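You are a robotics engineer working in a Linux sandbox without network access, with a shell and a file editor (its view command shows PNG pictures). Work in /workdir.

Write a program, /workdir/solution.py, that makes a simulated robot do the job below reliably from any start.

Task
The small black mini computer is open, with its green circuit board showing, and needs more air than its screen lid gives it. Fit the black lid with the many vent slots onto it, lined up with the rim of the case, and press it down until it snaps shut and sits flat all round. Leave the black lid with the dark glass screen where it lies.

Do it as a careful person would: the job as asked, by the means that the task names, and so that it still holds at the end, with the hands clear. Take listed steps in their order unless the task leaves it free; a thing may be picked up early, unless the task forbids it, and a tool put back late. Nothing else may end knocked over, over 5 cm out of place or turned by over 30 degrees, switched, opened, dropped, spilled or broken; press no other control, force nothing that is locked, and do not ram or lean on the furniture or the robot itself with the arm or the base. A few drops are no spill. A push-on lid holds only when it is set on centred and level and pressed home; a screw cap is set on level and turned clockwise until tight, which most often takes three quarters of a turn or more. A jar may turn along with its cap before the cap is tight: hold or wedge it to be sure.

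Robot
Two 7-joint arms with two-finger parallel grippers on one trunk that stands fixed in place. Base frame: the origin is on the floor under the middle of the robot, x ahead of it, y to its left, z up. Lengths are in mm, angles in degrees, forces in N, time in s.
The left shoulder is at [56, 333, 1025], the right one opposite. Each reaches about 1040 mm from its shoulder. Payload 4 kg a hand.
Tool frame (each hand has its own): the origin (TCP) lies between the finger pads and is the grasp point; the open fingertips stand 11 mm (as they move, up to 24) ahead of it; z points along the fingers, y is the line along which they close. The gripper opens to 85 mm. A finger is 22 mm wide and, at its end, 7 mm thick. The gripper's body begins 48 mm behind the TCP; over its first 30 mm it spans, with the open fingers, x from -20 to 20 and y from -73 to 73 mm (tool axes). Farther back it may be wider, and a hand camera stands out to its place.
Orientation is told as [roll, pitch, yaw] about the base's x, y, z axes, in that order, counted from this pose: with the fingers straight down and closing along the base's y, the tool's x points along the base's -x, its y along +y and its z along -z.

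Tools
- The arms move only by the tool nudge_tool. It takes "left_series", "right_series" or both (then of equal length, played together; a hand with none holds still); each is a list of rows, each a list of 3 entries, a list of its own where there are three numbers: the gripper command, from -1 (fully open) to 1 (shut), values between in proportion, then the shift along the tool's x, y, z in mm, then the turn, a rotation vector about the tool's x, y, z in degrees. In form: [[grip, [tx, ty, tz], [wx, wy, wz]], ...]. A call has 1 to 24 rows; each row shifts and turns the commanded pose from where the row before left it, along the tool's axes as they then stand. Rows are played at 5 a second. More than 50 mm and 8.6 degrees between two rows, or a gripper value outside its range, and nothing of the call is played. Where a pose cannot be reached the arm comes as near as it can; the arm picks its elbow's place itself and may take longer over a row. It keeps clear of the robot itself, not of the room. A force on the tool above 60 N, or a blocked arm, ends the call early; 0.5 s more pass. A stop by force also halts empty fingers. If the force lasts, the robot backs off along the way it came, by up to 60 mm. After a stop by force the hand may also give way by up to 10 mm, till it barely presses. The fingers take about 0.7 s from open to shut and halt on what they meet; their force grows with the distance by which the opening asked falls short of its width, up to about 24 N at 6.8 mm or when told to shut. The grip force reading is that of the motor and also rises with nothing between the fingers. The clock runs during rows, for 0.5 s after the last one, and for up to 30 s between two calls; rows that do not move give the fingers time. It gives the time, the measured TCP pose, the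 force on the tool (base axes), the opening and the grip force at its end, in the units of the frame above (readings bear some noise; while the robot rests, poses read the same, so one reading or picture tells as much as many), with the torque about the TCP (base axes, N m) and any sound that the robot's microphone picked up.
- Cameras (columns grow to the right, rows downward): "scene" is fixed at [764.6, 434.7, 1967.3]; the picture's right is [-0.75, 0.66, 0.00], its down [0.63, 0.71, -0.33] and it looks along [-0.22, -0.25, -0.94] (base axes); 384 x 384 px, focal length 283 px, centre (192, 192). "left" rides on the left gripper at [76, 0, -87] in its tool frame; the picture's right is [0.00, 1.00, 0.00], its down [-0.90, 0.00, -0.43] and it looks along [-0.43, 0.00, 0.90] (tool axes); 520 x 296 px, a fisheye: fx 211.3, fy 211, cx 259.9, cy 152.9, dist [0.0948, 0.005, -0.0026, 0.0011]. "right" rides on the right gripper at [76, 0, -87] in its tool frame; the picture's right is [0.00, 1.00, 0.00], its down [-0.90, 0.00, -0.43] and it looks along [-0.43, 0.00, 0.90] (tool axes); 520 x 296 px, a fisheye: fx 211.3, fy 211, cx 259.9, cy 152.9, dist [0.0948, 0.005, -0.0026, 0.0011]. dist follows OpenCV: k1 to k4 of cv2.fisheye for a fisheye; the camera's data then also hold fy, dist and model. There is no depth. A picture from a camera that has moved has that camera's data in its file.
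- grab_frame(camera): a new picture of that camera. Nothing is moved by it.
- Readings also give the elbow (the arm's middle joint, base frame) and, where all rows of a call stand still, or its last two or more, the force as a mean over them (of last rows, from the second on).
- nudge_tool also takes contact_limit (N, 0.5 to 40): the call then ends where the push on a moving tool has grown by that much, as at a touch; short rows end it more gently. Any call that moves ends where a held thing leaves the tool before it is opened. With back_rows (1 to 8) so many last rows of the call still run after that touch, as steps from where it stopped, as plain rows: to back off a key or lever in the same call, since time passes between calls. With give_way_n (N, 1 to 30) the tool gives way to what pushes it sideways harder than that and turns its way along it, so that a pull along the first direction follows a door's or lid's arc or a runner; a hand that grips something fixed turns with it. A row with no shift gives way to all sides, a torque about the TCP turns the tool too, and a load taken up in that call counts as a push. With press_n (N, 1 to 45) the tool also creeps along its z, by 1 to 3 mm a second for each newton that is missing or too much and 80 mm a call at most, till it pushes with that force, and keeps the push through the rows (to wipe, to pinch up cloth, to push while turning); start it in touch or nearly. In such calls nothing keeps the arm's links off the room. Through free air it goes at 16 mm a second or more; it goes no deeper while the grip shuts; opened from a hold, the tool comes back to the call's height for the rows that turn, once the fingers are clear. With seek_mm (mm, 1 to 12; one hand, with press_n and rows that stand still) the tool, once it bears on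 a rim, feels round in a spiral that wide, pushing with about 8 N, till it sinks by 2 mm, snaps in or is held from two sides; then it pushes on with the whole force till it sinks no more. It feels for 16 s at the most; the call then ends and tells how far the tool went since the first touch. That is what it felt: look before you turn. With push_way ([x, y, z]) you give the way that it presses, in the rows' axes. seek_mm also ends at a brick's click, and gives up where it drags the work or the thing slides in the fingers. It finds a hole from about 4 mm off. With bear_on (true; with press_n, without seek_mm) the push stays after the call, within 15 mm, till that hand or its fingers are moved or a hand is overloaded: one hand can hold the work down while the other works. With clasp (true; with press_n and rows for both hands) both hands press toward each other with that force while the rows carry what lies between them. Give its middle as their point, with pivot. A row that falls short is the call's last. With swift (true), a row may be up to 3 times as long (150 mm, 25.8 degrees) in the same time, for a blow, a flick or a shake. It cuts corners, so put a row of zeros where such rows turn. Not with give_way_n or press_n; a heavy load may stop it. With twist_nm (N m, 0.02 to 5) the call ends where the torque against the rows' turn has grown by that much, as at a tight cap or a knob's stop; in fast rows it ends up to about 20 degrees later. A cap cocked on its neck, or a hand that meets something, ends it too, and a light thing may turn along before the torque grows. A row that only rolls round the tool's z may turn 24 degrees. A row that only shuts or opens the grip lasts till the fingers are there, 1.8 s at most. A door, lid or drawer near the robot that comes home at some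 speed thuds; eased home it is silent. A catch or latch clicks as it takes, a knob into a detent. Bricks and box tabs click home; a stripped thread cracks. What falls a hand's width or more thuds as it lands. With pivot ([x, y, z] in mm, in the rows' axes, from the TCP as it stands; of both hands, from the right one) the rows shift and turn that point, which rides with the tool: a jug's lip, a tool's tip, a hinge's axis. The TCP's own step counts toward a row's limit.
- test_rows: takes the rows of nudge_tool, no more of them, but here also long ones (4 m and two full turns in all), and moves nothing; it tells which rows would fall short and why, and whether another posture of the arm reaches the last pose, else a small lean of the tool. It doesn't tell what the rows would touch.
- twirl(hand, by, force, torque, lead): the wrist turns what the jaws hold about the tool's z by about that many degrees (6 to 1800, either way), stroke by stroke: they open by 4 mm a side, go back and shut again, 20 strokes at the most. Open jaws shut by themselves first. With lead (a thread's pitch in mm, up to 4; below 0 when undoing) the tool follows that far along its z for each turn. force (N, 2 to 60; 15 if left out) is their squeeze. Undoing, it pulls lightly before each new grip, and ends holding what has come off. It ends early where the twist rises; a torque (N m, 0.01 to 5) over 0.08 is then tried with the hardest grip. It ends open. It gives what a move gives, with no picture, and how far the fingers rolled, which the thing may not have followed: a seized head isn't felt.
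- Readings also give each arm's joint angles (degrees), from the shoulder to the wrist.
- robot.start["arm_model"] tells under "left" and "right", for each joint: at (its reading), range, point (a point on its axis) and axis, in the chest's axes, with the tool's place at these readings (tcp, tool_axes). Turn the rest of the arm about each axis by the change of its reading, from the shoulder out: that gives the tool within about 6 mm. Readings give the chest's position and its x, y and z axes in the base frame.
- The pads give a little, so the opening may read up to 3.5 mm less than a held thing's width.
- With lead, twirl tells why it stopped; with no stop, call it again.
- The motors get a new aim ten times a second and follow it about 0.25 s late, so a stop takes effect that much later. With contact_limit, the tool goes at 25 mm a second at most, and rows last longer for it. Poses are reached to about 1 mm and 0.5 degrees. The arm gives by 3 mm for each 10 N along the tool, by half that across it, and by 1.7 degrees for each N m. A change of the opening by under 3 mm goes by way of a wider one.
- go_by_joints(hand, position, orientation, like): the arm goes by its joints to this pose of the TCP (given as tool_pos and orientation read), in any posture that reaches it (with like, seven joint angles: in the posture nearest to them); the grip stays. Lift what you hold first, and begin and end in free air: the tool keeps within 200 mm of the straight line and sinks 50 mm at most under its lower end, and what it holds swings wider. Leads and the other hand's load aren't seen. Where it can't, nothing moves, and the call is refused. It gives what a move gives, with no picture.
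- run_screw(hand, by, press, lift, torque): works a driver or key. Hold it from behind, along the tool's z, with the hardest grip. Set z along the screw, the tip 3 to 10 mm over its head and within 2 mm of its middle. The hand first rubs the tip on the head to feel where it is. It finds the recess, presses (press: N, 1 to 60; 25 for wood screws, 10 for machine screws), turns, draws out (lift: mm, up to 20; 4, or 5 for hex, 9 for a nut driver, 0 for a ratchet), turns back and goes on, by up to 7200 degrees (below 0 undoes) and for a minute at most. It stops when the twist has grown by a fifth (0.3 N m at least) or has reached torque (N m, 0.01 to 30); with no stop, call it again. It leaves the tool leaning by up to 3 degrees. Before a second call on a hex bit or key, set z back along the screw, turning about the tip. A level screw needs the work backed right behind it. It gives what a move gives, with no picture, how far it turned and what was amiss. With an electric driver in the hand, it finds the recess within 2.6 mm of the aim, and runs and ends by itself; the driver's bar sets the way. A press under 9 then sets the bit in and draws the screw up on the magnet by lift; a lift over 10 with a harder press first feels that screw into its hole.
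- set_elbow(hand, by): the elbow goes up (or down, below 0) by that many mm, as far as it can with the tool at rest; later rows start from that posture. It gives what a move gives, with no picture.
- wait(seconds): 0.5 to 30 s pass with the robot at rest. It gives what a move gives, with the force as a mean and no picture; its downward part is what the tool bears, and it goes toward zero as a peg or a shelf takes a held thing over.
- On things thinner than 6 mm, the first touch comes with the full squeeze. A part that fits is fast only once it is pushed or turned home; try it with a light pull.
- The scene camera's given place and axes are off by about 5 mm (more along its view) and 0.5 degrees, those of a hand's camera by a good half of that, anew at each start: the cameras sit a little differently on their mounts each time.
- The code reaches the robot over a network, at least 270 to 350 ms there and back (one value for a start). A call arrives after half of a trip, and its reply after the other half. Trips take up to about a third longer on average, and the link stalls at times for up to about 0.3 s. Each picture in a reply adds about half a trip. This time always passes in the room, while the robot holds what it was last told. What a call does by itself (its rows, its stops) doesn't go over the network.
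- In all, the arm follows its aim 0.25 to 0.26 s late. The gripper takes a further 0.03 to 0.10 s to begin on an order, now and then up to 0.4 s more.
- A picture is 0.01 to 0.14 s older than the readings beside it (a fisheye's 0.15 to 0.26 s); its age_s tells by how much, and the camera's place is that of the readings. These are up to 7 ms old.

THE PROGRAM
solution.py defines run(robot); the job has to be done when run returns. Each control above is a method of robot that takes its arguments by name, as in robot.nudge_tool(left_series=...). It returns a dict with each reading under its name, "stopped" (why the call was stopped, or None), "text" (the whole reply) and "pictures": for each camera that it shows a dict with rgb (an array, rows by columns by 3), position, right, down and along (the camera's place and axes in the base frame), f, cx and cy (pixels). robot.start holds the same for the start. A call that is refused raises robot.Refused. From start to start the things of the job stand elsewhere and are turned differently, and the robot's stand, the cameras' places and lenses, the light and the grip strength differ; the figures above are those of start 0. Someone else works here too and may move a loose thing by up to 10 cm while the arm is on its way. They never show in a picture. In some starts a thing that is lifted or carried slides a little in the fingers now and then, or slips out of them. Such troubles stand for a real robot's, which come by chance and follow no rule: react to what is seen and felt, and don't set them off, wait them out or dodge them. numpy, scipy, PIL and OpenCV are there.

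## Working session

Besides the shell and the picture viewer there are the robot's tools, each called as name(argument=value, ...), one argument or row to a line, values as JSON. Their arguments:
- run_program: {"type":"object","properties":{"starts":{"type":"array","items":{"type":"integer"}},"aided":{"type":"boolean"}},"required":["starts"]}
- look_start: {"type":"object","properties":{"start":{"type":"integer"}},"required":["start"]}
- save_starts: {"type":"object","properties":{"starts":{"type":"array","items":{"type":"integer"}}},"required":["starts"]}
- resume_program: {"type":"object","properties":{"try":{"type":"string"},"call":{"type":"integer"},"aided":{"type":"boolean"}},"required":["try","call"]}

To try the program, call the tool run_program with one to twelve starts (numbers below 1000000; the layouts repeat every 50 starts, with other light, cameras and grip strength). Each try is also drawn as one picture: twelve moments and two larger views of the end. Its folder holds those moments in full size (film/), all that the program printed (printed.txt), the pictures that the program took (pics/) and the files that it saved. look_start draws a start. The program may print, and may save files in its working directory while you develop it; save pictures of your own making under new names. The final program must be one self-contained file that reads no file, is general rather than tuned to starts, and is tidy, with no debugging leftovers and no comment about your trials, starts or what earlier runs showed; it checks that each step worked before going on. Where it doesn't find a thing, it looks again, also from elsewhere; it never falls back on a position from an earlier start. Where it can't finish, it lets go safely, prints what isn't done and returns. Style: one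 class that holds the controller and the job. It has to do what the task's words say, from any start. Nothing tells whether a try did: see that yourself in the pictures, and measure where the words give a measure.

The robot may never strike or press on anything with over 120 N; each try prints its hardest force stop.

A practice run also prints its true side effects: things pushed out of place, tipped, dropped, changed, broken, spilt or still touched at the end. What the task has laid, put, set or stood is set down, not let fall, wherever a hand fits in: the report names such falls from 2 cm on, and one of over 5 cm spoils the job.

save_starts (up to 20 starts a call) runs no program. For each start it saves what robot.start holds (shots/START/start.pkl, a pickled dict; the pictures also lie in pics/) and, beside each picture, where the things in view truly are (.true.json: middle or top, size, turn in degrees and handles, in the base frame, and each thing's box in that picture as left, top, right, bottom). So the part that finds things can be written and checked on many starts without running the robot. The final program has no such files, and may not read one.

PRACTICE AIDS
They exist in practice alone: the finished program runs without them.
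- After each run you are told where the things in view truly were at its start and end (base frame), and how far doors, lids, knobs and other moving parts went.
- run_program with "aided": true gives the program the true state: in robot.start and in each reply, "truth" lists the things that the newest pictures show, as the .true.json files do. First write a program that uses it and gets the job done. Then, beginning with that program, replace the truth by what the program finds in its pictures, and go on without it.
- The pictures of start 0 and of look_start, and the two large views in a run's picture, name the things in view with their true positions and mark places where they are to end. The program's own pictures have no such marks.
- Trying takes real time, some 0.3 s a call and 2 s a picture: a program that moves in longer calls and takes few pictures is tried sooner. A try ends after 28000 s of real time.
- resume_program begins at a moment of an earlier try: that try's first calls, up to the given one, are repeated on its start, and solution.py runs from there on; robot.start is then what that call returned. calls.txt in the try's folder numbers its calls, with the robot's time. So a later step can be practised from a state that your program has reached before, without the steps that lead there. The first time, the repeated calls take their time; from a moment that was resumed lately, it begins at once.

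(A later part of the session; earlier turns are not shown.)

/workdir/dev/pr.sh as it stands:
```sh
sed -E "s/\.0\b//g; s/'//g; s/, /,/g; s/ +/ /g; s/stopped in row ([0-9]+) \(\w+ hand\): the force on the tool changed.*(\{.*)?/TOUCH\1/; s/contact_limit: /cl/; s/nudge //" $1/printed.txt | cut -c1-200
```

```bash
cd /workdir && bash dev/pr.sh runs/014_start10 | sed -n '822,862p' | cut -c1-170 | grep -v 'fit\|inspect_r\|^PRESS_AT\|^SEE'; echo; bash dev/pr.sh runs/014_start1 | sed -n '753,783p' | cut -c1-170 | grep -v 'fit\|^PRESS_AT\|^SEE'; echo;  bash dev/pr.sh runs/014_start6 | tail -n 40 | cut -c1-170 | grep 'TOUCH\|press_n\|press_at\|TRUE'
```

```text
 #368 1010.8 l [738.8,338.4,954.1] [0,0,111.9] F[-0.6,0.4,0.5] gap 60.7 
LOWER_LID left L[739.2 338.4 929.5] yaw 21.9 tilt 0
 #369 pic left TRUE b [739,339,913] 22 t0 [900,925] TRUE v [739,338,937] 22 t0 [934,939]
 held [-0.3,-0.29,17.9] [ 0.1 -0. -0.2]
 #370 1012.5 l {cl4} [739.7,338.5,951.7] [0,0,111.9] F[0.1,-0.6,-0.8] gap 60.7 
 #371 1013.8 l [738.7,338.4,953.3] [0,0,111.9] F[-0.9,-0.6,0.4] gap 60.7 
 #372 1015 l [738.6,337.4,951.6] [0,-0.1,111.9] F[0.6,-0.8,-0.3] gap 60.7 
 #373 1016.3 l [738.9,337.4,953.2] [0,0,111.9] F[0.4,-0.3,0.3] gap 60.7 
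 #374 1019.8 l {cl4} [738.8,338.5,946.8] [0,-0.1,111.9] F[-0.5,-0.6,0.9] gap 60.7 TOUCH13
 lower_lid -> -0.6
 #375 1021.4 l [738.8,338.5,946.8] [0,-0.1,111.9] F[-1.1,0.7,0.1] gap 74 {heard: snap} 
 #376 1022.7 l [739.5,338.1,955] [0,-0.1,111.9] F[0,0.2,-0.1] gap 74 
INSPECT_RAISED left L[738.9 338.9 928.9] yaw -158.3 tilt 0
 #377 1026.1 l [727.6,335.9,985.5] [0.2,0.8,-158.2] F[0.5,0.3,0.2] gap 84.8 
 #378 pic left TRUE b [739,339,913] 22 t0 [900,925] TRUE v [739,338,929] 22 t0 [927,932]
 #379 1030.1 l [721.7,382.4,984.8] [0.3,0.1,111.7] F[-0.1,0.7,-0.2] gap 84.8 
 #380 pic left TRUE b [739,339,913] 22 t0 [900,925] TRUE v [739,338,929] 22 t0 [927,932]
 vents [0.69,0.78]
PRESS_LID left
 #381 1042.3 l [721.8,382.4,984.9] [0.3,0.1,111.8] F[0.1,-0.1,0.4] gap 0 
 #382 1044.4 l [747.1,318.4,960] [0.3,0,111.8] F[0.3,-0.3,0.7] gap 0 
 #383 1047.2 l {cl4} [747.3,318.3,955.5] [0.3,0,111.8] F[-0.7,-0.3,1.2] gap 0 TOUCH10
 #384 1049.7 l {press_n: 22} [747.3,318.3,955] [-1,0.4,111.8] F[-2.4,0.1,20.1] gap 0 
 #385 1052.2 l [747.1,318.6,962.3] [0.2,0,111.8] F[0.1,-0.2,-1] gap 0 
 press_at -> 931.37
 #386 1053.9 l [732,358.8,961.4] [-0.2,0.1,112] F[0.2,0.2,-0.1] gap 0 
 #387 1056.7 l {cl4} [732.4,359.1,955.6] [-0.2,0.1,112] F[-0.4,0.4,0.7] gap 0 TOUCH10
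 #388 1059.2 l {press_n: 22} [732,359,955.1] [-1.1,0.3,111.9] F[-4.5,-0.4,21.9] gap 0 
 #389 1061.7 l [732.6,359.2,962.5] [-0.2,0,111.9] F[0,-0.2,0.6] gap 0 
 press_at -> 931.47
 #390 1063 l [732.5,359.2,972.9] [-0.1,0,111.9] F[0.2,-0.2,0.3] gap 0 
 #391 1066.3 l [349.9,428.2,1099.7] [0,0.2,-179.9] F[-0.5,-0.9,0.4] gap 0 

 held [-0.07,0.23,18.85] [0.3 0.5 0.2]
 #339 892.4 l {cl4} [743.4,289.9,952.1] [0.5,-0.4,120.2] F[0.2,0.2,0.5] gap 61.4 
 #340 893.6 l [742.4,290,954.1] [0.4,-0.4,120.2] F[1,-0.1,-1.1] gap 61.4 
 #341 897 l {cl4} [741.8,289.3,947.4] [0.6,-0.2,120.5] F[0.1,0.3,1.3] gap 61.4 TOUCH13
 lower_lid -> -0.95
 #342 898.4 l [742.3,289.9,946.9] [0.6,-0.2,120.5] F[0.2,1,-0.2] gap 74.1 
 #343 899.8 l [742.5,288.8,955.9] [0.5,-0.2,120.5] F[0.3,-0.5,-0.3] gap 74.1 
INSPECT_RAISED left L[741.4 289.2 928.5] yaw -149.3 tilt 0.1
 #344 903.2 l [730.8,282.9,984.6] [0.5,1,-149.3] F[0.8,-0.9,-0.2] gap 85.3 
 #345 pic left TRUE b [742,289,913] -149 t0 [900,925] TRUE v [742,289,929] 30 t0 [927,932]
 #346 907.1 l [717.7,327.8,984.9] [-0.1,0,120.7] F[0.6,0,-0.1] gap 85.3 
 #347 pic left TRUE b [742,289,913] -149 t0 [900,925] TRUE v [742,289,929] 30 t0 [927,932]
 vents [0.68,0.71]
 inspect_raised -> L[741.9 288.6 929.3] yaw 30.7 tilt 1.7
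PRESS_LID left
 #348 921.7 l [717.8,327.7,984.9] [-0.1,0,120.8] F[-0.1,0.3,0.6] gap 0.3 
 #349 923.5 l [741.5,289.5,959.8] [-0.1,0,120.8] F[0.3,0.3,0.5] gap 0.3 
 #350 926.2 l {cl4} [741.6,289.2,955.5] [-0.1,0,120.8] F[0.2,0,0.7] gap 0.3 {heard: snap} TOUCH9
 #351 928.6 l {press_n: 22} [741.8,289.1,955] [-0.9,0.4,120.8] F[-5.7,0.6,21.2] gap 0.3 
 #352 931 l [742.6,289.4,962.4] [0.2,0.2,120.8] F[0.7,0.6,-0.3] gap 0.3 
 press_at -> 931.38
 #353 932.5 l [753.4,270.2,961.4] [-1.7,1.1,120.4] F[0.5,-0.1,0] gap 0.3 
 #354 935.6 l {cl4} [752.8,269.9,955.9] [-1.7,1.1,120.5] F[0.1,0.1,0.3] gap 0.3 TOUCH12
 #355 938.1 l {press_n: 22} [753.2,270,955.2] [-2.5,1.3,120.5] F[-3.9,-0.1,21.7] gap 0.3 
 #356 940.5 l [753.8,270.6,962] [-1.9,1.1,120.6] F[-0.2,0.7,-0.7] gap 0.3 
 press_at -> 931.23

 #221 pic right TRUE b [655,-9,913] 82 t0 [900,925] TRUE v [656,-11,938] -98 t0 [935,940]
 #225 590.5 r {cl4} [655.5,-8,946.5] [0.2,0,172.6] F[0.1,-0.4,1.6] gap 61.3 TOUCH11
 #229 pic right TRUE b [656,-8,913] 83 t0 [900,925] TRUE v [655,-8,929] -98 t0 [927,932]
 #231 pic right TRUE b [656,-8,913] 83 t0 [900,925] TRUE v [655,-8,929] -98 t0 [927,932]
 #234 620.2 r {cl4} [676.5,-12.1,955.6] [-0.6,0.7,172.4] F[-0.5,0.6,0.5] gap 0 TOUCH11
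 #235 622.6 r {press_n: 22} [677,-12.1,955.1] [-1.1,1.1,172.4] F[-3.6,-1.3,21.3] gap 0 
 press_at -> 931.32
 #238 629.9 r {cl4} [633.6,-5,955.6] [-0.3,0.2,172.5] F[-0.2,-0.7,1.7] gap 0 TOUCH11
 #239 632.3 r {press_n: 22} [633.6,-4.9,955.1] [-0.4,0.7,172.5] F[-3.3,-1.9,22.8] gap 0 
 press_at -> 931.48
```

```bash
cd /workdir && for r in runs/008_start{4,9,11} runs/011* runs/013* runs/014*; do bash dev/pr.sh $r | awk -v r=$r '/lower_lid ->/{low=$3} /heard/{h=$0; sub(/^ #[0-9]+ [0-9.]+ /,"",h); gsub(/\[[-0-9.,]+\] F/,"F",h); hs=hs" | "h; ll=low} /press_at ->/{p=p" "$3} END{if(hs!="") print substr(r,6), "low",ll, substr(hs,1,150), "::",p}'; done; grep -n -i 'snap' runs/014_start10/calls.txt | head -3; sed -n '372,377p' runs/014_start10/calls.txt
```

```text
008_start4 low   | r {press_n: 22} [497.2,96.8,953.9] F[-3.6,-4.5,22.1] gap 0.1 q[44,45,0,55,0,79,31] {heard: snap} ::  930.4604487197167
008_start9 low   | l {press_n: 22} [613.5,104,954] F[-5.7,2,23.1] gap 0 q[30,44,17,60,-12,78,-78] {heard: snap} ::  930.5604487197168
008_start11 low   | l {press_n: 22} [674.6,347.4,954] F[-6.3,0.3,22.4] gap 0 q[5,46,16,55,-12,80,-71] {heard: snap} ::  930.5604487197168
011_start9 low -0.96  | l {press_n: 22} [611.9,102.6,953.9] F[-6.2,1.9,22.6] gap 0.2 {heard: snap}  ::  930.36 930.46 930.36
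013_start10 low -0.59  | l {press_n: 22} [720.2,398.9,954] F[-4.9,1.3,22.9] gap 0 {heard: snap}  ::  930.43 930.3 930.33
013_start19 low -0.92  | r {cl4} [652.8,-86.7,955.5] F[1.1,-0.3,0.3] gap 0.2 {heard: snap} TOUCH10 ::  931.43 931.53 931.45
013_start3 low -1.51  | l {press_n: 22} [736.3,380.3,953.9] F[-3.1,-0.3,21.4] gap 0.2 {heard: snap}  ::  930.25 930.06 930.39
013_start5 low -0.85  | l {press_n: 22} [645.8,278.4,954.1] F[-4.1,0.9,21.9] gap 0.1 {heard: snap}  ::  930.5 930.65 930.25
013_start6 low -1.1  | l {press_n: 22} [593.7,12.3,954.1] F[-3.7,2.9,21.4] gap 0 {heard: snap}  ::  930.55 930.29 930.22
014_start1 low -0.95  | l {cl4} [741.6,289.2,955.5] F[0.2,0,0.7] gap 0.3 {heard: snap} TOUCH9 ::  931.38 931.23 931.67 931.12 931.38
014_start10 low -0.6  | l [738.8,338.5,946.8] F[-1.1,0.7,0.1] gap 74 {heard: snap}  ::  931.37 931.47
014_start19 low 1.02  | r {press_n: 22} [689.2,-57.4,954] F[-4,-2.8,21.9] gap 0.4 {heard: snap}  ::  930.38 929.94 930.11
014_start3 low -1.27  | l {cl4} [737,390.2,955.8] F[-0.5,-0.1,1.3] gap 0.2 {heard: snap} TOUCH11 ::  931.69 931.14 931.45
014_start5 low -0.44  | l {press_n: 22} [651,273.1,954] F[-4.7,-0.3,23.6] gap 0 {heard: snap}  ::  930.45 930.26 930.26
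014_start6 low 0.07  | r [655.5,-8,946.4] F[0.1,1.5,-0.3] gap 74.8 {heard: snap}  ::  931.32 931.48
372 1015.0 s nudge_tool
373 1016.3 s nudge_tool
374 1019.8 s nudge_tool
375 1021.4 s nudge_tool
376 1022.7 s nudge_tool
377 1026.1 s nudge_tool
```

```bash
cd /workdir && cp dev/main.py dev/main_v5.py && cat > solution.py <<'EOF'
import numpy as np
def run(robot):
    def show(tag, L):
        print(tag, L['left_tool_pos'], L['left_wrist_force'], L.get('heard'), (L['stopped'] or '')[:60])
    show('start', robot.start)
    still = [1, [0, 0, 0], [0, 0, 0]]
    show('near', robot.nudge_tool(left_series=[[1, [0, 0, 1], [0, 0, 0]]] * 3 + [still] * 2))
    for k in range(26):
        L = robot.nudge_tool(left_series=[[1, [0, 0, 0.5], [0, 0, 0]], still, still, still])
        show(f'step{k}', L)
        if L.get('heard'): print(L['text'][-300:]); break
    for f in (22, 45):
        show(f'press{f}', robot.nudge_tool(left_series=[still] * 10, press_n=f))
EOF
```

```text
(no output)
```

resume_program(
  try="011_start9",
  call=88,
  aided=true,
)

```text
start 9: the program ran to its end; ended at 235 s after 28 calls; force stops 0; side effects: vent lid is still touched; picture: runs/015_start9/film.png
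truly, at the start (base frame, mm): black mini computer middle [613.0, 103.0, 913.0], turned 154.0 degrees; perforated lid middle [705.0, 37.0, 907.0], turned 3.0 degrees; wide window lid middle [708.0, 46.0, 902.0], turned 179.0 degrees; ribbed camera lid middle [772.0, 38.0, 912.0], turned 2.0 degrees; blue computer board middle [780.0, 149.0, 909.0], turned -2.0 degrees; camera box middle [772.0, 38.0, 907.0], turned 2.0 degrees; vented lid middle [780.0, -250.0, 902.0], turned 0.0 degrees; green controller board middle [811.0, 51.0, 902.0], turned 2.0 degrees; antenna middle [822.0, 145.0, 902.0], turned -12.0 degrees
truly, at the end (base frame, mm): black mini computer middle [613.0, 102.0, 913.0], turned 154.0 degrees; vented lid middle [613.0, 102.0, 928.0], turned 154.0 degrees; perforated lid middle [705.0, 37.0, 907.0], turned 3.0 degrees; wide window lid middle [708.0, 46.0, 902.0], turned 179.0 degrees; ribbed camera lid middle [772.0, 38.0, 912.0], turned 2.0 degrees; camera box middle [772.0, 38.0, 907.0], turned 2.0 degrees; blue computer board middle [780.0, 149.0, 909.0], turned -2.0 degrees; green controller board middle [811.0, 51.0, 902.0], turned 2.0 degrees; antenna middle [822.0, 145.0, 902.0], turned -12.0 degrees; wireless dongle middle [840.0, 159.0, 904.0], turned 1.0 degrees; usb microphone middle [862.0, 155.0, 903.0], turned 2.0 degrees; mini keyboard middle [880.0, 47.0, 906.0], turned 88.0 degrees; card adapter middle [889.0, 161.0, 902.0], turned 0.0 degrees; ribbed blue plug middle [940.0, 58.0, 904.0], turned -15.0 degrees; pot lid middle [941.0, 157.0, 922.0], turned 0.0 degrees; clear pot middle [941.0, 157.0, 911.0], turned 0.0 degrees
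truly, parts that move: top left unit drawer slides from 0 (shut) to 475 (open) mm: 0 at the start, 0 to 0 on the way, 0 at the end; second left unit drawer slides from 0 (shut) to 475 (open) mm: 0 at the start, 0 to 0 on the way, 0 at the end
start [611.6, 102.5, 960.2] [0.0, 0.4, -0.3] None 
near [611.8, 102.5, 957.8] [-0.5, 0.4, -1.1] None 
step0 [611.8, 102.5, 956.9] [0.1, 0.4, -0.6] None 
step1 [611.8, 102.5, 957.0] [0.3, 0.5, 0.5] None 
step2 [611.9, 102.4, 955.9] [-0.3, 0.1, 0.1] None 
step3 [612.0, 102.4, 956.0] [0.3, 0.4, 0.1] None 
step4 [612.0, 102.4, 955.6] [1.2, 0.3, 1.1] None 
step5 [611.9, 102.4, 955.6] [0.6, 0.5, 2.3] None 
step6 [611.9, 102.4, 955.5] [0.1, -0.7, 2.4] None 
step7 [612.1, 102.6, 955.4] [-0.2, -0.5, 4.5] None 
step8 [612.1, 102.5, 955.4] [-0.2, 0.5, 4.2] None 
step9 [612.1, 102.5, 955.4] [-1.2, 0.2, 5.3] None 
step10 [612.1, 102.4, 955.4] [-1.2, 0.2, 5.0] None 
step11 [612.1, 102.4, 955.2] [-1.0, 0.1, 6.8] None 
step12 [612.1, 102.3, 955.2] [0.0, 0.9, 7.4] None 
step13 [612.2, 102.3, 955.2] [-0.1, 1.1, 5.6] None 
step14 [612.2, 102.2, 955.2] [-1.1, 0.1, 7.1] None 
step15 [612.3, 102.2, 955.2] [-0.8, 1.2, 8.3] None 
step16 [612.2, 102.3, 955.1] [0.2, -0.4, 9.7] None 
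step17 [612.2, 102.3, 955.1] [0.6, 0.6, 8.3] None 
step18 [612.4, 102.2, 955.0] [-1.9, 1.3, 10.4] None 
step19 [612.3, 102.2, 955.0] [-1.0, -0.3, 10.3] None 
step20 [612.4, 102.2, 955.0] [0.5, -0.2, 11.2] None 
step21 [612.4, 102.2, 955.0] [-0.1, -0.3, 11.0] None 
step22 [612.4, 102.2, 955.0] [0.1, 0.2, 11.2] None 
step23 [612.5, 102.2, 954.9] [-1.2, 0.7, 12.4] None 
step24 [612.3, 102.5, 954.2] [-1.4, 0.0, 13.0] snap 
gripper_force: 0.1
right_joint angles: [-15.1, -1.1, 3.7, 97.6, 0.3, 83.2, 18.8]
right_elbow: [47.4, -332.3, 1443.3]
left joints allow a turn about the tool's z of: [280.0, -110.0]
chest position: [-0.2, -0.0, 1024.8]
chest axes: [[1.0, 0.0, 0.0003], [0.0, 1.0, 0.0], [-0.0003, 0.0, 1.0]]
heard: snap
press22 [612.5, 102.4, 954.0] [-4.2, 1.1, 22.0] None 
press45 [613.0, 102.2, 953.5] [-9.1, 2.8, 44.7] None
```

```bash
cd /workdir && bash dev/pr.sh runs/014_start6 | grep -A16 '^ #219 ' | grep -v 'fit\|^SEE' | cut -c1-150; cat > solution.py <<'EOF'
import numpy as np
def run(robot):
    def show(tag, L):
        print(tag, L['right_tool_pos'], L['right_wrist_force'], L['right_finger_gap'], L.get('heard'), (L['stopped'] or '')[:60])
        return L
    def truth():
        L = robot.grab_frame(camera='right')
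        print([t for t in L['truth'] if t['name'] == 'vented lid'])
    show('start', robot.start); print(robot.start['text'][-100:])
    go = lambda g, z, n=1: [[g, [0, 0, z], [0, 0, 0]]] * n
    g = 1 - 2 * 74 / 85
    show('up', robot.nudge_tool(right_series=go(g, -4, 4) + go(g, 0)))
    truth()
    show('shut', robot.nudge_tool(right_series=go(1, 0, 3)))
    show('near', robot.nudge_tool(right_series=go(1, 1, 5) + go(1, 0)))
    for k in range(14):
        show(f'step{k}', robot.nudge_tool(right_series=go(1, 1, 2) + go(1, 0, 3)))
    show('press45', robot.nudge_tool(right_series=go(1, 0, 12), press_n=45))
    show('up', robot.nudge_tool(right_series=go(1, -5, 12)))
    show('open', robot.nudge_tool(right_series=go(-1, 0, 2)))
    truth()
EOF
```

```text
 #219 pic right TRUE b [655,-9,913] 82 t0 [900,925] TRUE v [612,-75,937] -98 t0 [935,940]
 held [-0.19,0.3,16.86] [-0.1 0. -0.2]
 #220 583.5 r [656.1,-11,954.4] [0.2,0,172.6] F[-0.1,0.4,-0.2] gap 61.3 
LOWER_LID right L[654.9 -9. 929.5] yaw 82.5 tilt 0
 #221 pic right TRUE b [655,-9,913] 82 t0 [900,925] TRUE v [656,-11,938] -98 t0 [935,940]
 held [-0.27,0.29,16.93] [ 0. 0. -0.2]
 #222 585.1 r {cl4} [656.4,-10.3,952.8] [0.2,0.1,172.5] F[0,-0.3,-0.6] gap 61.3 
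 #223 586.3 r [654.3,-8.5,951.1] [0.2,0,172.6] F[-0.7,-0.4,0.8] gap 61.3 
 #224 587.5 r [655.2,-9,951] [0.2,0,172.6] F[-1,0.2,-0.3] gap 61.3 
 #225 590.5 r {cl4} [655.5,-8,946.5] [0.2,0,172.6] F[0.1,-0.4,1.6] gap 61.3 TOUCH11
 lower_lid -> 0.07
```

resume_program(
  try="014_start6",
  call=226,
  aided=true,
)

```text
start 6: the program ran to its end; ended at 633 s after 22 calls; force stops 0; side effects: none; picture: runs/016_start6/film.png
truly, at the start (base frame, mm): black mini computer middle [593.0, 11.0, 913.0], turned 83.0 degrees; perforated lid middle [655.0, 137.0, 907.0], turned 3.0 degrees; wide window lid middle [658.0, 146.0, 902.0], turned 179.0 degrees; ribbed camera lid middle [722.0, 138.0, 912.0], turned 2.0 degrees; camera box middle [722.0, 138.0, 907.0], turned 2.0 degrees
truly, at the end (base frame, mm): black mini computer middle [656.0, -7.0, 913.0], turned 83.0 degrees; vented lid middle [656.0, -7.0, 929.0], turned -98.0 degrees; perforated lid middle [655.0, 137.0, 907.0], turned 3.0 degrees; wide window lid middle [658.0, 146.0, 902.0], turned 179.0 degrees; ribbed camera lid middle [722.0, 138.0, 912.0], turned 2.0 degrees; camera box middle [722.0, 138.0, 907.0], turned 2.0 degrees; search key middle [792.0, 93.0, 913.0], slid to -0.0 (shut 0.0, open 1.0); mail key middle [800.0, 93.0, 913.0], slid to -0.0 (shut 0.0, open 1.0); desktop key middle [792.0, 105.0, 913.0], slid to -0.0 (shut 0.0, open 1.0); softer key middle [808.0, 93.0, 913.0], slid to -0.0 (shut 0.0, open 1.0); web key middle [800.0, 105.0, 913.0], slid to -0.0 (shut 0.0, open 1.0); help key middle [793.0, 116.0, 913.0], slid to -0.0 (shut 0.0, open 1.0); last track key middle [816.0, 92.0, 913.0], slid to -0.0 (shut 0.0, open 1.0); mute key middle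 [808.0, 104.0, 913.0], slid to -0.0 (shut 0.0, open 1.0); music key middle [801.0, 116.0, 913.0], slid to -0.0 (shut 0.0, open 1.0); green controller board middle [761.0, 151.0, 902.0], turned 2.0 degrees
truly, parts that move: left click key slides from 0 (shut) to 1 (open) mm: -0 at the start, -0 to -0 on the way, -0 at the end; top left unit drawer slides from 0 (shut) to 475 (open) mm: 0 at the start, 0 to 0 on the way, 0 at the end; space key slides from 0 (shut) to 1 (open) mm: -0 at the start, -0 to -0 on the way, -0 at the end; second left unit drawer slides from 0 (shut) to 475 (open) mm: 0 at the start, 0 to 0 on the way, 0 at the end; search key slides from 0 (shut) to 1 (open) mm: -0 at the start, -0 to -0 on the way, -0 at the end; mail key slides from 0 (shut) to 1 (open) mm: -0 at the start, -0 to -0 on the way, -0 at the end; desktop key slides from 0 (shut) to 1 (open) mm: -0 at the start, -0 to -0 on the way, -0 at the end; softer key slides from 0 (shut) to 1 (open) mm: -0 at the start, -0 to -0 on the way, -0 at the end
start [655.3, -7.7, 946.4] [-0.2, 0.2, 0.6] 74.9 snap 
tion: [0.0, 0.0, 1024.8]
chest axes: [[1.0, 0.0, 0.0], [0.0, 1.0, 0.0], [0.0, 0.0, 1.0]]
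heard: snap
up [655.8, -6.8, 963.2] [0.2, -0.8, -0.1] 74.9 None 
[{'name': 'vented lid', 'centre': [655.0, -8.0, 929.0], 'size': [61.0, 88.0, 5.0], 'yaw': -98.0, 'tilt': 0, 'foot_top_z': [927.0, 932.0]}]
shut [655.7, -6.7, 963.1] [0.3, 0.2, -0.8] 0.0 None 
near [656.3, -7.9, 957.5] [-0.7, 0.5, -0.2] 0.0 None 
step0 [656.4, -7.7, 955.7] [-0.3, -0.9, 0.0] 0.0 None 
step1 [656.3, -7.9, 955.5] [-0.8, -0.3, 2.7] 0.0 None 
step2 [656.3, -7.9, 955.5] [-0.4, 0.7, 5.5] 0.0 None 
step3 [656.4, -7.9, 955.4] [-1.9, 0.0, 6.2] 0.0 None 
step4 [656.3, -7.9, 955.4] [0.1, -0.5, 8.8] 0.0 None 
step5 [656.4, -7.8, 955.3] [-2.6, -1.0, 11.4] 0.0 None 
step6 [656.5, -7.8, 955.3] [-2.5, -1.0, 13.1] 0.0 None 
step7 [656.7, -7.6, 955.2] [-3.7, -3.5, 17.6] 0.0 None 
step8 [656.8, -7.6, 955.2] [-2.4, -1.7, 18.3] 0.0 None 
step9 [656.7, -7.7, 954.8] [-3.9, -1.7, 19.8] 0.0 None 
step10 [656.9, -7.5, 954.8] [-3.0, -2.1, 23.3] 0.0 None 
step11 [657.1, -7.4, 954.8] [-3.6, -1.7, 24.7] 0.0 None 
step12 [657.1, -7.4, 954.8] [-2.0, -2.1, 27.6] 0.0 None 
step13 [657.1, -7.3, 954.7] [-0.8, -1.3, 29.3] 0.0 None 
press45 [657.7, -7.0, 954.8] [-5.4, -3.6, 45.7] 0.0 None 
up [656.7, -7.9, 975.5] [1.1, 0.5, -0.1] 0.0 None 
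open [656.6, -7.7, 975.4] [0.3, -0.4, -0.6] 84.7 None 
[{'name': 'vented lid', 'centre': [656.0, -7.0, 929.0], 'size': [61.0, 88.0, 5.0], 'yaw': -98.0, 'tilt': 0, 'foot_top_z': [927.0, 932.0]}]
```

```bash
cd /workdir; ls; ls dev; wc -l dev/main.py; sed -n 1,420p dev/main.py
```

```text
dev
pics
runs
shots
solution.py
start0
base.py
debug.py
drops.py
edit.py
ev.sh
ev2.sh
kin.py
load.py
main.py
main_v1.py
main_v2.py
main_v3.py
main_v4.py
main_v5.py
mkset.py
mont.py
plansim.py
plantest.py
pr.sh
showfit.py
vis.py
1125 dev/main.py
"""Fit the vented lid onto the open mini computer and press it until it snaps shut.

Lengths are in mm, angles in degrees and forces in N; places are in the base frame.
"""
from collections import namedtuple

import cv2
import numpy as np
from scipy.ndimage import gaussian_filter1d, map_coordinates
from scipy.optimize import least_squares, minimize
from scipy.spatial.transform import Rotation

HANDS = ("right", "left")
UP = np.array([0.0, 0.0, 1.0])
COUNTER = 900.0                        # height of the counter top
LID = np.array([61.2, 88.0, 5.2])      # width, length and height of the vented lid
CASE = np.array([61.6, 88.0, 25.4])    # the same of the computer's open case
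RIM = COUNTER + CASE[2]                # height of the case's rim
CATCH = 1.5                            # the lid rests this far over the rim until it snaps
CARRY = COUNTER + 34.0                 # height of the lid's underside on its way
WORK_TOP = COUNTER + 62.0              # highest TCP at which the tool has to stand upright
MOST_LEAN = 45                         # farthest that the fingers are slanted to gain reach
OPEN, ASTRIDE, HOOK, SHUT = 85.0, 74.0, 26.0, 0.0   # openings of the gripper

# The vent slots stand in staggered rows: their spacing, and where the rows meet along the lid.
SLOT_PITCH = 6.0
SLOT_ROWS = (-37.3, -20.9, -7.6, 3.4, 12.6, 19.9, 25.6, 30.1, 33.4, 35.9)
SLOTTED = 0.25                         # least agreement with them that marks the vented lid

CELL = 2.0                             # side of a cell in the plan of the counter
PLAN = np.stack(np.meshgrid(np.arange(380, 1080, CELL), np.arange(-600, 700, CELL),
                            indexing="ij"), -1)

# How far a fit may shift and turn something along and about its own x, y and z.
FIXED = np.zeros(6)
LYING = np.array([10.0, 10.0, 0.0, 0.0, 0.0, 10.0])
PINCHED = np.array([0.5, 5.0, 1.0, 5.0, 0.3, 0.5])
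MOUNTED = np.array([2.0, 2.0, 2.0, 0.3, 0.3, 0.3])

Pose = namedtuple("Pose", "position axes")
Box = namedtuple("Box", "position axes size")
View = namedtuple("View", "position axes rgb grey grooves focal middle dist blind")
Edges = namedtuple("Edges", "points pixels normals expected")
Push = namedtuple("Push", "quarter edge side leans begin end")


# ---------------------------------------------------------------- geometry

def turn(vector):
    return Rotation.from_rotvec(vector, degrees=True).as_matrix()


def turn_of(matrix):
    return Rotation.from_matrix(matrix).as_rotvec(degrees=True)


def wrap(angle, period=360.0):
    return (angle + period / 2) % period - period / 2


def bearing(vector):
    return np.degrees(np.arctan2(vector[1], vector[0]))


def heading(angle):
    return turn(angle * UP)[:, 0]


def apart(a, b):
    """Distance between places, seen from above."""
    return np.linalg.norm(a[..., :2] - b[..., :2], axis=-1)


def upright(angle):
    """Tool axes with the fingers straight down and the camera towards this bearing."""
    return turn(angle * UP) @ np.diag([1.0, -1.0, -1.0])


def slanted(angle, towards, lean):
    """The same axes with the fingers slanting by so much towards another bearing."""
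    return turn(np.multiply.outer(lean, np.cross(heading(towards), UP))) @ upright(angle)


def lying(size, place, yaw, foot=COUNTER):
    return Box(np.array([place[0], place[1], foot + size[2] / 2]), turn(yaw * UP), size)


def yaw_of(thing):
    return bearing(thing.axes[:, 0])


def tilt_of(thing):
    return np.degrees(np.arccos(min(abs(thing.axes[2, 2]), 1.0)))


def shifted(thing, offset):
    return thing._replace(position=thing.position + offset)


def nudged(thing, change):
    """The thing shifted and turned in its own axes."""
    return thing._replace(position=thing.position + thing.axes @ change[:3],
                          axes=thing.axes @ turn(change[3:]))


def either_way(box):
    """The box as it is and with its ends swapped."""
    return [box, box._replace(axes=box.axes @ turn(180 * UP))]


def grown(box, margin):
    return box._replace(size=box.size + 2 * margin)


def into_frame(frame, thing):
    return thing._replace(position=(thing.position - frame.position) @ frame.axes,
                          axes=frame.axes.T @ thing.axes)


def out_of_frame(frame, thing):
    return thing._replace(position=frame.position + frame.axes @ thing.position,
                          axes=frame.axes @ thing.axes)


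def lattice(half_width, half_length, height):
    """Points 1 mm apart on a level oblong about the z axis."""
    x, y = np.mgrid[-half_width:half_width + 1, -half_length:half_length + 1]
    return np.dstack([x, y, np.full(x.shape, float(height))])


def outside(box, places):
    """How far places lie outside the box's footprint (below 0: inside)."""
    beyond = np.abs((places - box.position[:2]) @ box.axes[:2, :2]) - box.size[:2] / 2
    return np.linalg.norm(np.maximum(beyond, 0), axis=-1) + np.minimum(beyond.max(-1), 0)


def pushing_edge(box, quarter):
    """Where fingertips touch the box to push it along its x turned by so many quarters.

    Gives that place and the bearing in which the box's side faces there.
    """
    way = turn(90 * quarter * UP)[:, 0]
    edge = box.position - box.axes @ (way * box.size / 2) - 1.3 * UP
    floor = RIM if edge[2] > RIM - 1.5 else COUNTER
    edge[2] = max(edge[2] - 20 * abs(box.axes[2] @ np.cross(way, UP)), floor + 1.3)
    return edge, bearing(-box.axes @ way)


def cost_by_way_of(push, to_go):
    """For every shift of a part, the least cost of such a push from there and of what is left."""
    ending = push.end + np.rot90(to_go, -push.quarter)
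    return np.rot90(push.begin + np.minimum.accumulate(ending[::-1])[::-1], push.quarter)


def tip_ahead(gap):
    """How far the fingertips stand ahead of the TCP: they swing on links as they shut."""
    return np.sqrt(57.15 ** 2 - (gap / 2 - 4.9) ** 2) - 32.2 - 1.3 * max(0, 1 - gap / 60)


def gripper_boxes(tool, gap):
    """The palm, pads and links that stand in the view of a hand's camera."""
    tip = tip_ahead(gap)
    parts = [([0, 0, -90], [54, 156, 66])]
    for side in (-1, 1):
        parts.append(([0, side * (gap / 2 + 5), tip - 19], [28, 16, 44]))
        parts.append(([0, side * (gap / 2 + 14), tip - 57], [42, 38, 42]))
    return [out_of_frame(tool, Box(np.array(middle), np.eye(3), np.array(size)))
            for middle, size in parts]


# ---------------------------------------------------------------- pictures

def view_of(picture):
    """A picture with its camera, its colours scaled so that the counter is white.

    Its grooves are the thin, darker lines on dark things.
    """
    rgb = np.asarray(picture["rgb"], np.float32)
    grey = rgb.mean(2)
    low, high = np.percentile(grey, [80, 95])
    rgb = rgb / np.maximum(rgb[(grey >= low) & (grey <= high)].mean(0), 1)
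    grey = rgb.mean(2)
    around = cv2.morphologyEx(grey, cv2.MORPH_CLOSE, np.ones((5, 5)))
    grooves = np.minimum((around - grey) / (around + 0.03), 0.3) * (around < 0.5)
    axes = np.array([picture["right"], picture["down"], picture["along"]], float).T
    return View(np.array(picture["position"], float), turn(turn_of(axes)),
                rgb, grey, cv2.GaussianBlur(grooves, (0, 0), 0.7),
                np.array([picture["f"], picture.get("fy", picture["f"])]),
                np.array([picture["cx"], picture["cy"]]) - 0.5, picture.get("dist"), [])


def project(view, points):
    local = (points - view.position) @ view.axes
    if view.dist is None:
        return view.middle + view.focal * local[..., :2] / local[..., 2:]
    radius = np.hypot(local[..., 0], local[..., 1]) + 1e-9
    angle = np.arctan2(radius, local[..., 2])
    bent = angle * np.polyval(np.r_[view.dist[::-1], 1.0], angle ** 2)
    return view.middle + view.focal * local[..., :2] * (bent / radius)[..., None]


def visible(view, points):
    """Which points are in the picture, on a line of sight that meets no blind box."""
    pixels = project(view, points)
    extent = np.array(view.rgb.shape[1::-1])
    seen = ((pixels > 3) & (pixels < extent - 4)).all(-1)
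    if view.dist is not None:
        seen &= np.linalg.norm(pixels - view.middle, axis=-1) < 0.48 * extent[0]
    for box in view.blind:
        eye = (view.position - box.position) @ box.axes
        ray = (points - view.position) @ box.axes + 1e-9
        a, b = (-box.size / 2 - eye) / ray, (box.size / 2 - eye) / ray
        enters, leaves = np.minimum(a, b).max(-1), np.maximum(a, b).min(-1)
        seen &= (enters > leaves) | (leaves < 0)
    return seen


def ignoring(view, box):
    return view._replace(blind=view.blind + [box])


def sample(image, pixels):
    return map_coordinates(image, [pixels[..., 1], pixels[..., 0]], order=1, mode="nearest")


def plan_view(view, height):
    """The picture laid onto the plan at this height, evenly lit, and the cells it covers."""
    points = np.dstack([PLAN, np.full(PLAN.shape[:2], height)])
    pixels = project(view, points).astype(np.float32)
    seen = visible(view, points)
    rgb = cv2.remap(view.rgb, pixels[..., 0], pixels[..., 1], cv2.INTER_LINEAR) * seen[..., None]
    light = cv2.morphologyEx(cv2.blur(rgb.mean(2), (5, 5)), cv2.MORPH_CLOSE, np.ones((71, 71)))
    return rgb / np.clip(cv2.blur(light, (21, 21)), 0.7, 1.05)[..., None], seen


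def depth_in(region):
    """How far each cell of the plan lies inside the region (below 0: outside)."""
    return CELL * (cv2.distanceTransform(region, cv2.DIST_L2, 5)
                   - cv2.distanceTransform(1 - region, cv2.DIST_L2, 5))


def chart(view, parts):
    """For each cell of the plan, how far it is from other things and from the counter's edge."""
    rgb = cv2.blur(plan_view(view, COUNTER)[0], (3, 3))
    grey = rgb.mean(2)
    bare = (grey > 0.68) & (np.ptp(rgb, axis=2) < 0.11 * grey)
    outlines, _ = cv2.findContours(cv2.erode(np.uint8(bare), None), cv2.RETR_EXTERNAL,
                                   cv2.CHAIN_APPROX_SIMPLE)
    counter = cv2.fillConvexPoly(np.zeros(bare.shape, np.uint8),
                                 cv2.convexHull(max(outlines, key=cv2.contourArea)), 1)
    for part in parts:
        bare |= outside(part, PLAN) < 7 + (part.position[2] + part.size[2] / 2 - COUNTER) / 4
    bare = cv2.morphologyEx(bare | 1 - counter, cv2.MORPH_CLOSE, np.ones((3, 3)))
    return depth_in(cv2.morphologyEx(bare, cv2.MORPH_OPEN, np.ones((9, 9)))), depth_in(counter)


def roughness(view, box):
    """Contrast on the box's top: tells slots from glass where they are too fine to count."""
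    points = box.position + lattice(24, 32, box.size[2] / 2) @ box.axes.T
    top = sample(view.grey, project(view, points))
    return (top - cv2.GaussianBlur(top, (0, 0), 6))[4:-4, 4:-4].std() / (top.mean() + 0.01)


def candidates(view, size):
    """Dark oblongs that may be the case (green inside) or the vented lid, the best first."""
    rgb, seen = plan_view(view, COUNTER + 0.6 * size[2])
    red, green, blue = np.moveaxis(rgb, 2, 0)
    board = np.clip((green - red - 0.04) / 0.06, 0, 1) * (green > blue - 0.02)
    board = cv2.GaussianBlur(board, (0, 0), 20 / CELL)
    dark = np.clip((0.7 - rgb.mean(2)) / 0.25, 0, 1) * seen
    dark = (cv2.morphologyEx(dark, cv2.MORPH_CLOSE, np.ones((9, 9))) - 0.5) * seen

    patch = PLAN[:69, :69] - PLAN[34, 34]
    yaws = np.arange(0, 180, 5)
    matches = []
    for yaw in yaws:
        beyond = outside(lying(size, (0, 0), yaw), patch)
        inside, ring = beyond < 0, (beyond > 1) & (beyond < 9)
        matches.append(cv2.filter2D(dark, -1, inside / inside.sum() - ring / ring.sum()))
    score, best = np.max(matches, 0), np.argmax(matches, 0)
    score += 3 * np.minimum(board, 0.25) - 0.7 if size is CASE else -2 * board

    found = []
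    while score.max() > 0.4 and len(found) < 3:
        cell = np.unravel_index(np.argmax(score), score.shape)
        box = lying(size, PLAN[cell], yaws[best[cell]])
        found.append((score[cell] + 3 * min(roughness(view, box), 0.12), box))
        score[apart(PLAN, PLAN[cell]) < 55] = 0
    return [box for _, box in sorted(found, key=lambda entry: -entry[0])]


def slot_pattern(points):
    """The lid's top at points in its own axes: 1 in a slot, -1 between two, 0 round them."""
    across, row = points[..., 0] / SLOT_PITCH, np.searchsorted(SLOT_ROWS, points[..., 1])
    slotted = (row > 0) & (row < len(SLOT_ROWS)) & (np.abs(across) < 4 + row % 2 / 2)
    return np.float32(-np.cos(np.pi * (2 * across + row)) * slotted)


def dark_pattern(points):
    """Weights at points in the lid's own axes: above 0 on the lid, below 0 just round it."""
    beyond = outside(lying(LID, (0, 0), 0), points[..., :2])
    inside, border, ring = beyond < 0, np.abs(beyond + 2) < 2, np.abs(beyond - 2) < 2
    return np.float32(inside / inside.sum() + border / border.sum() - ring / ring.sum()) / 2


def slot_match(view, lid):
    """How well the slots of a supposed lid agree with the view, from 0 to 1.

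    A patch in which the counter shines through the slots counts too, but for less.
    """
    points = lattice(27, 36, LID[2] / 2)[1:, 1::2]
    pattern = slot_pattern(points)
    seen = sample(view.grooves, project(view, lid.position + points @ lid.axes.T))
    patches = ((seen - seen.mean()) * pattern).reshape(3, 18, 4, 9).mean((1, 3))
    return np.maximum(patches, -0.6 * patches).mean() / (seen.std() * pattern.std() + 0.002)


def darkness(view, points):
    """From 1 where points look black to -1 where they look bright; 0 where they are hidden."""
    return np.clip(4.8 - 10 * sample(view.grey, project(view, points)), -1, 1) * visible(view, points)


def find_level_lid(view, place):
    """The level lid, at any height around a place, whose slots and shape suit the view best."""
    planes, found = {}, []
    for foot in COUNTER + np.arange(-13, 33, 6.5):
        points = lattice(110, 110, foot + LID[2]) + place * (1 - UP)
        planes[foot] = np.dstack([sample(view.grooves, project(view, points)), darkness(view, points)])
    for yaw in range(0, 360, 3):
        points = lattice(54, 54, 0) @ turn(yaw * UP)
        pattern = np.dstack([slot_pattern(points) / 200, dark_pattern(points)])
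        for foot, plane in planes.items():
            _, score, _, cell = cv2.minMaxLoc(cv2.matchTemplate(plane, pattern, cv2.TM_CCORR))
            found.append((score, place[:2] + cell[::-1] - (110 - 54), yaw, foot))
    return lying(LID, *max(found, key=lambda entry: entry[0])[1:])


def lid_merit(views):
    """A function that rates a supposed lid by how its slots and its shape suit the views."""
    points = lattice(35, 48, 0).reshape(-1, 3)[::3]
    weights = dark_pattern(points)

    def merit(lid):
        sunk = COUNTER - lid.position[2] + np.abs(lid.axes[2]) @ LID / 2
        placed = lid.position + points @ lid.axes.T
        return np.mean([slot_match(view, lid) + darkness(view, placed) @ weights
                        for view in views]) - 0.02 * max(sunk, 0)

    return merit


def climb(merit, starts):
    """The best box that is reached by shifting and turning one of these."""
    def summit(start):
        simplex = np.vstack([np.zeros(6), np.diag([1.0, 2.0, 4.0, 8.0, 8.0, 2.0])])
        return nudged(start, minimize(
            lambda change: -merit(nudged(start, change)), np.zeros(6), method="Nelder-Mead",
            options={"initial_simplex": simplex, "xatol": 0.3, "fatol": 1e-3}).x)

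    return max(map(summit, starts), key=merit)


def locate_lid(view, place):
    """The lid around a place, however it lies, or None; needs no bright ground behind it."""
    merit, level = lid_merit([view]), find_level_lid(view, place)
    ray = level.position - view.position
    halfway = shifted(level, ray * (COUNTER + 16 - level.position[2]) / ray[2])
    if max(merit(level), merit(halfway)) < 0.7:
        return None
    lid = climb(merit, [level])
    if slot_match(view, lid) < 0.6:
        lid = climb(merit, [lid] + [nudged(box, np.array([0, 0, 0, *tilt, 0]))
                                    for box in either_way(halfway)
                                    for tilt in ((18, 0), (-18, 0), (0, 24), (0, -24))])
    if slot_match(view, lid) < 0.35:
        lid = climb(merit, [shifted(box, along * lid.axes[:, 1])
                            for box in either_way(lid) for along in (-14, 0, 14)])
    return climb(merit, [shifted(lid, k * SLOT_PITCH / 2 * lid.axes[:, 0]) for k in range(-2, 3)])


def outline(box, eye):
    """Points on the box's outline as seen from the eye, and its direction, in box axes."""
    half = box.size / 2
    eye = (eye - box.position) @ box.axes
    points, directions = [], []
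    for k in np.flatnonzero(half > 4):
        i, j = (k + 1) % 3, (k + 2) % 3
        rounding = 0.5 if k == 2 else 0.0
        for a, b in ((-1, -1), (-1, 1), (1, -1), (1, 1)):
            if (a * eye[i] > half[i]) != (b * eye[j] > half[j]):
                line = np.zeros((int(half[k]) - 3, 3))
                line[:, i], line[:, j] = a * (half[i] - rounding), b * (half[j] - rounding)
                line[:, k] = np.linspace(4 - half[k], half[k] - 4, len(line))
                points.extend(line)
                directions.extend([np.eye(3)[k]] * len(line))
    return np.array(points), np.array(directions)


def find_edges(view, box, reach):
    """Steps from dark to bright within so many pixels of the box's outline."""
    local, directions = outline(box, view.position)
    points = box.position + local @ box.axes.T
    seen = visible(view, points)
    pixels = project(view, points)
    along = project(view, points + directions @ box.axes.T) - pixels
    along /= np.linalg.norm(along, axis=1, keepdims=True) + 1e-9
    normals = along[:, ::-1] * [1, -1]
    normals *= np.sign(((pixels - project(view, box.position)) * normals).sum(1))[:, None]

    blur = max(0.8, reach / 8)
    steps = np.arange(-reach - 3 * blur, reach + 3 * blur, 0.1)
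    across = pixels[:, None] + steps[None, :, None] * normals[:, None]
    profile = np.mean([sample(view.grey, across + k * along[:, None]) for k in (-1, 0, 1)], 0)
    lit = seen & (profile.max(1) > 0.45)
    # The logarithm favours the black wall over its shadow; linear light places it truly.
    profile = np.log(profile + 0.15) / 2 if reach > 3 else profile ** 2
    slope = gaussian_filter1d(profile, 10 * blur, axis=1, order=1) * 25 * np.hypot(blur, 1)
    peak = np.argmax(slope * (np.abs(steps) <= reach) * (1 - 0.3 * (steps / reach) ** 2), axis=1)
    good = seen & (slope[np.arange(len(peak)), peak] > 0.1) & (np.abs(steps[peak]) < reach - 0.2)
    pixels = pixels + steps[peak, None] * normals
```

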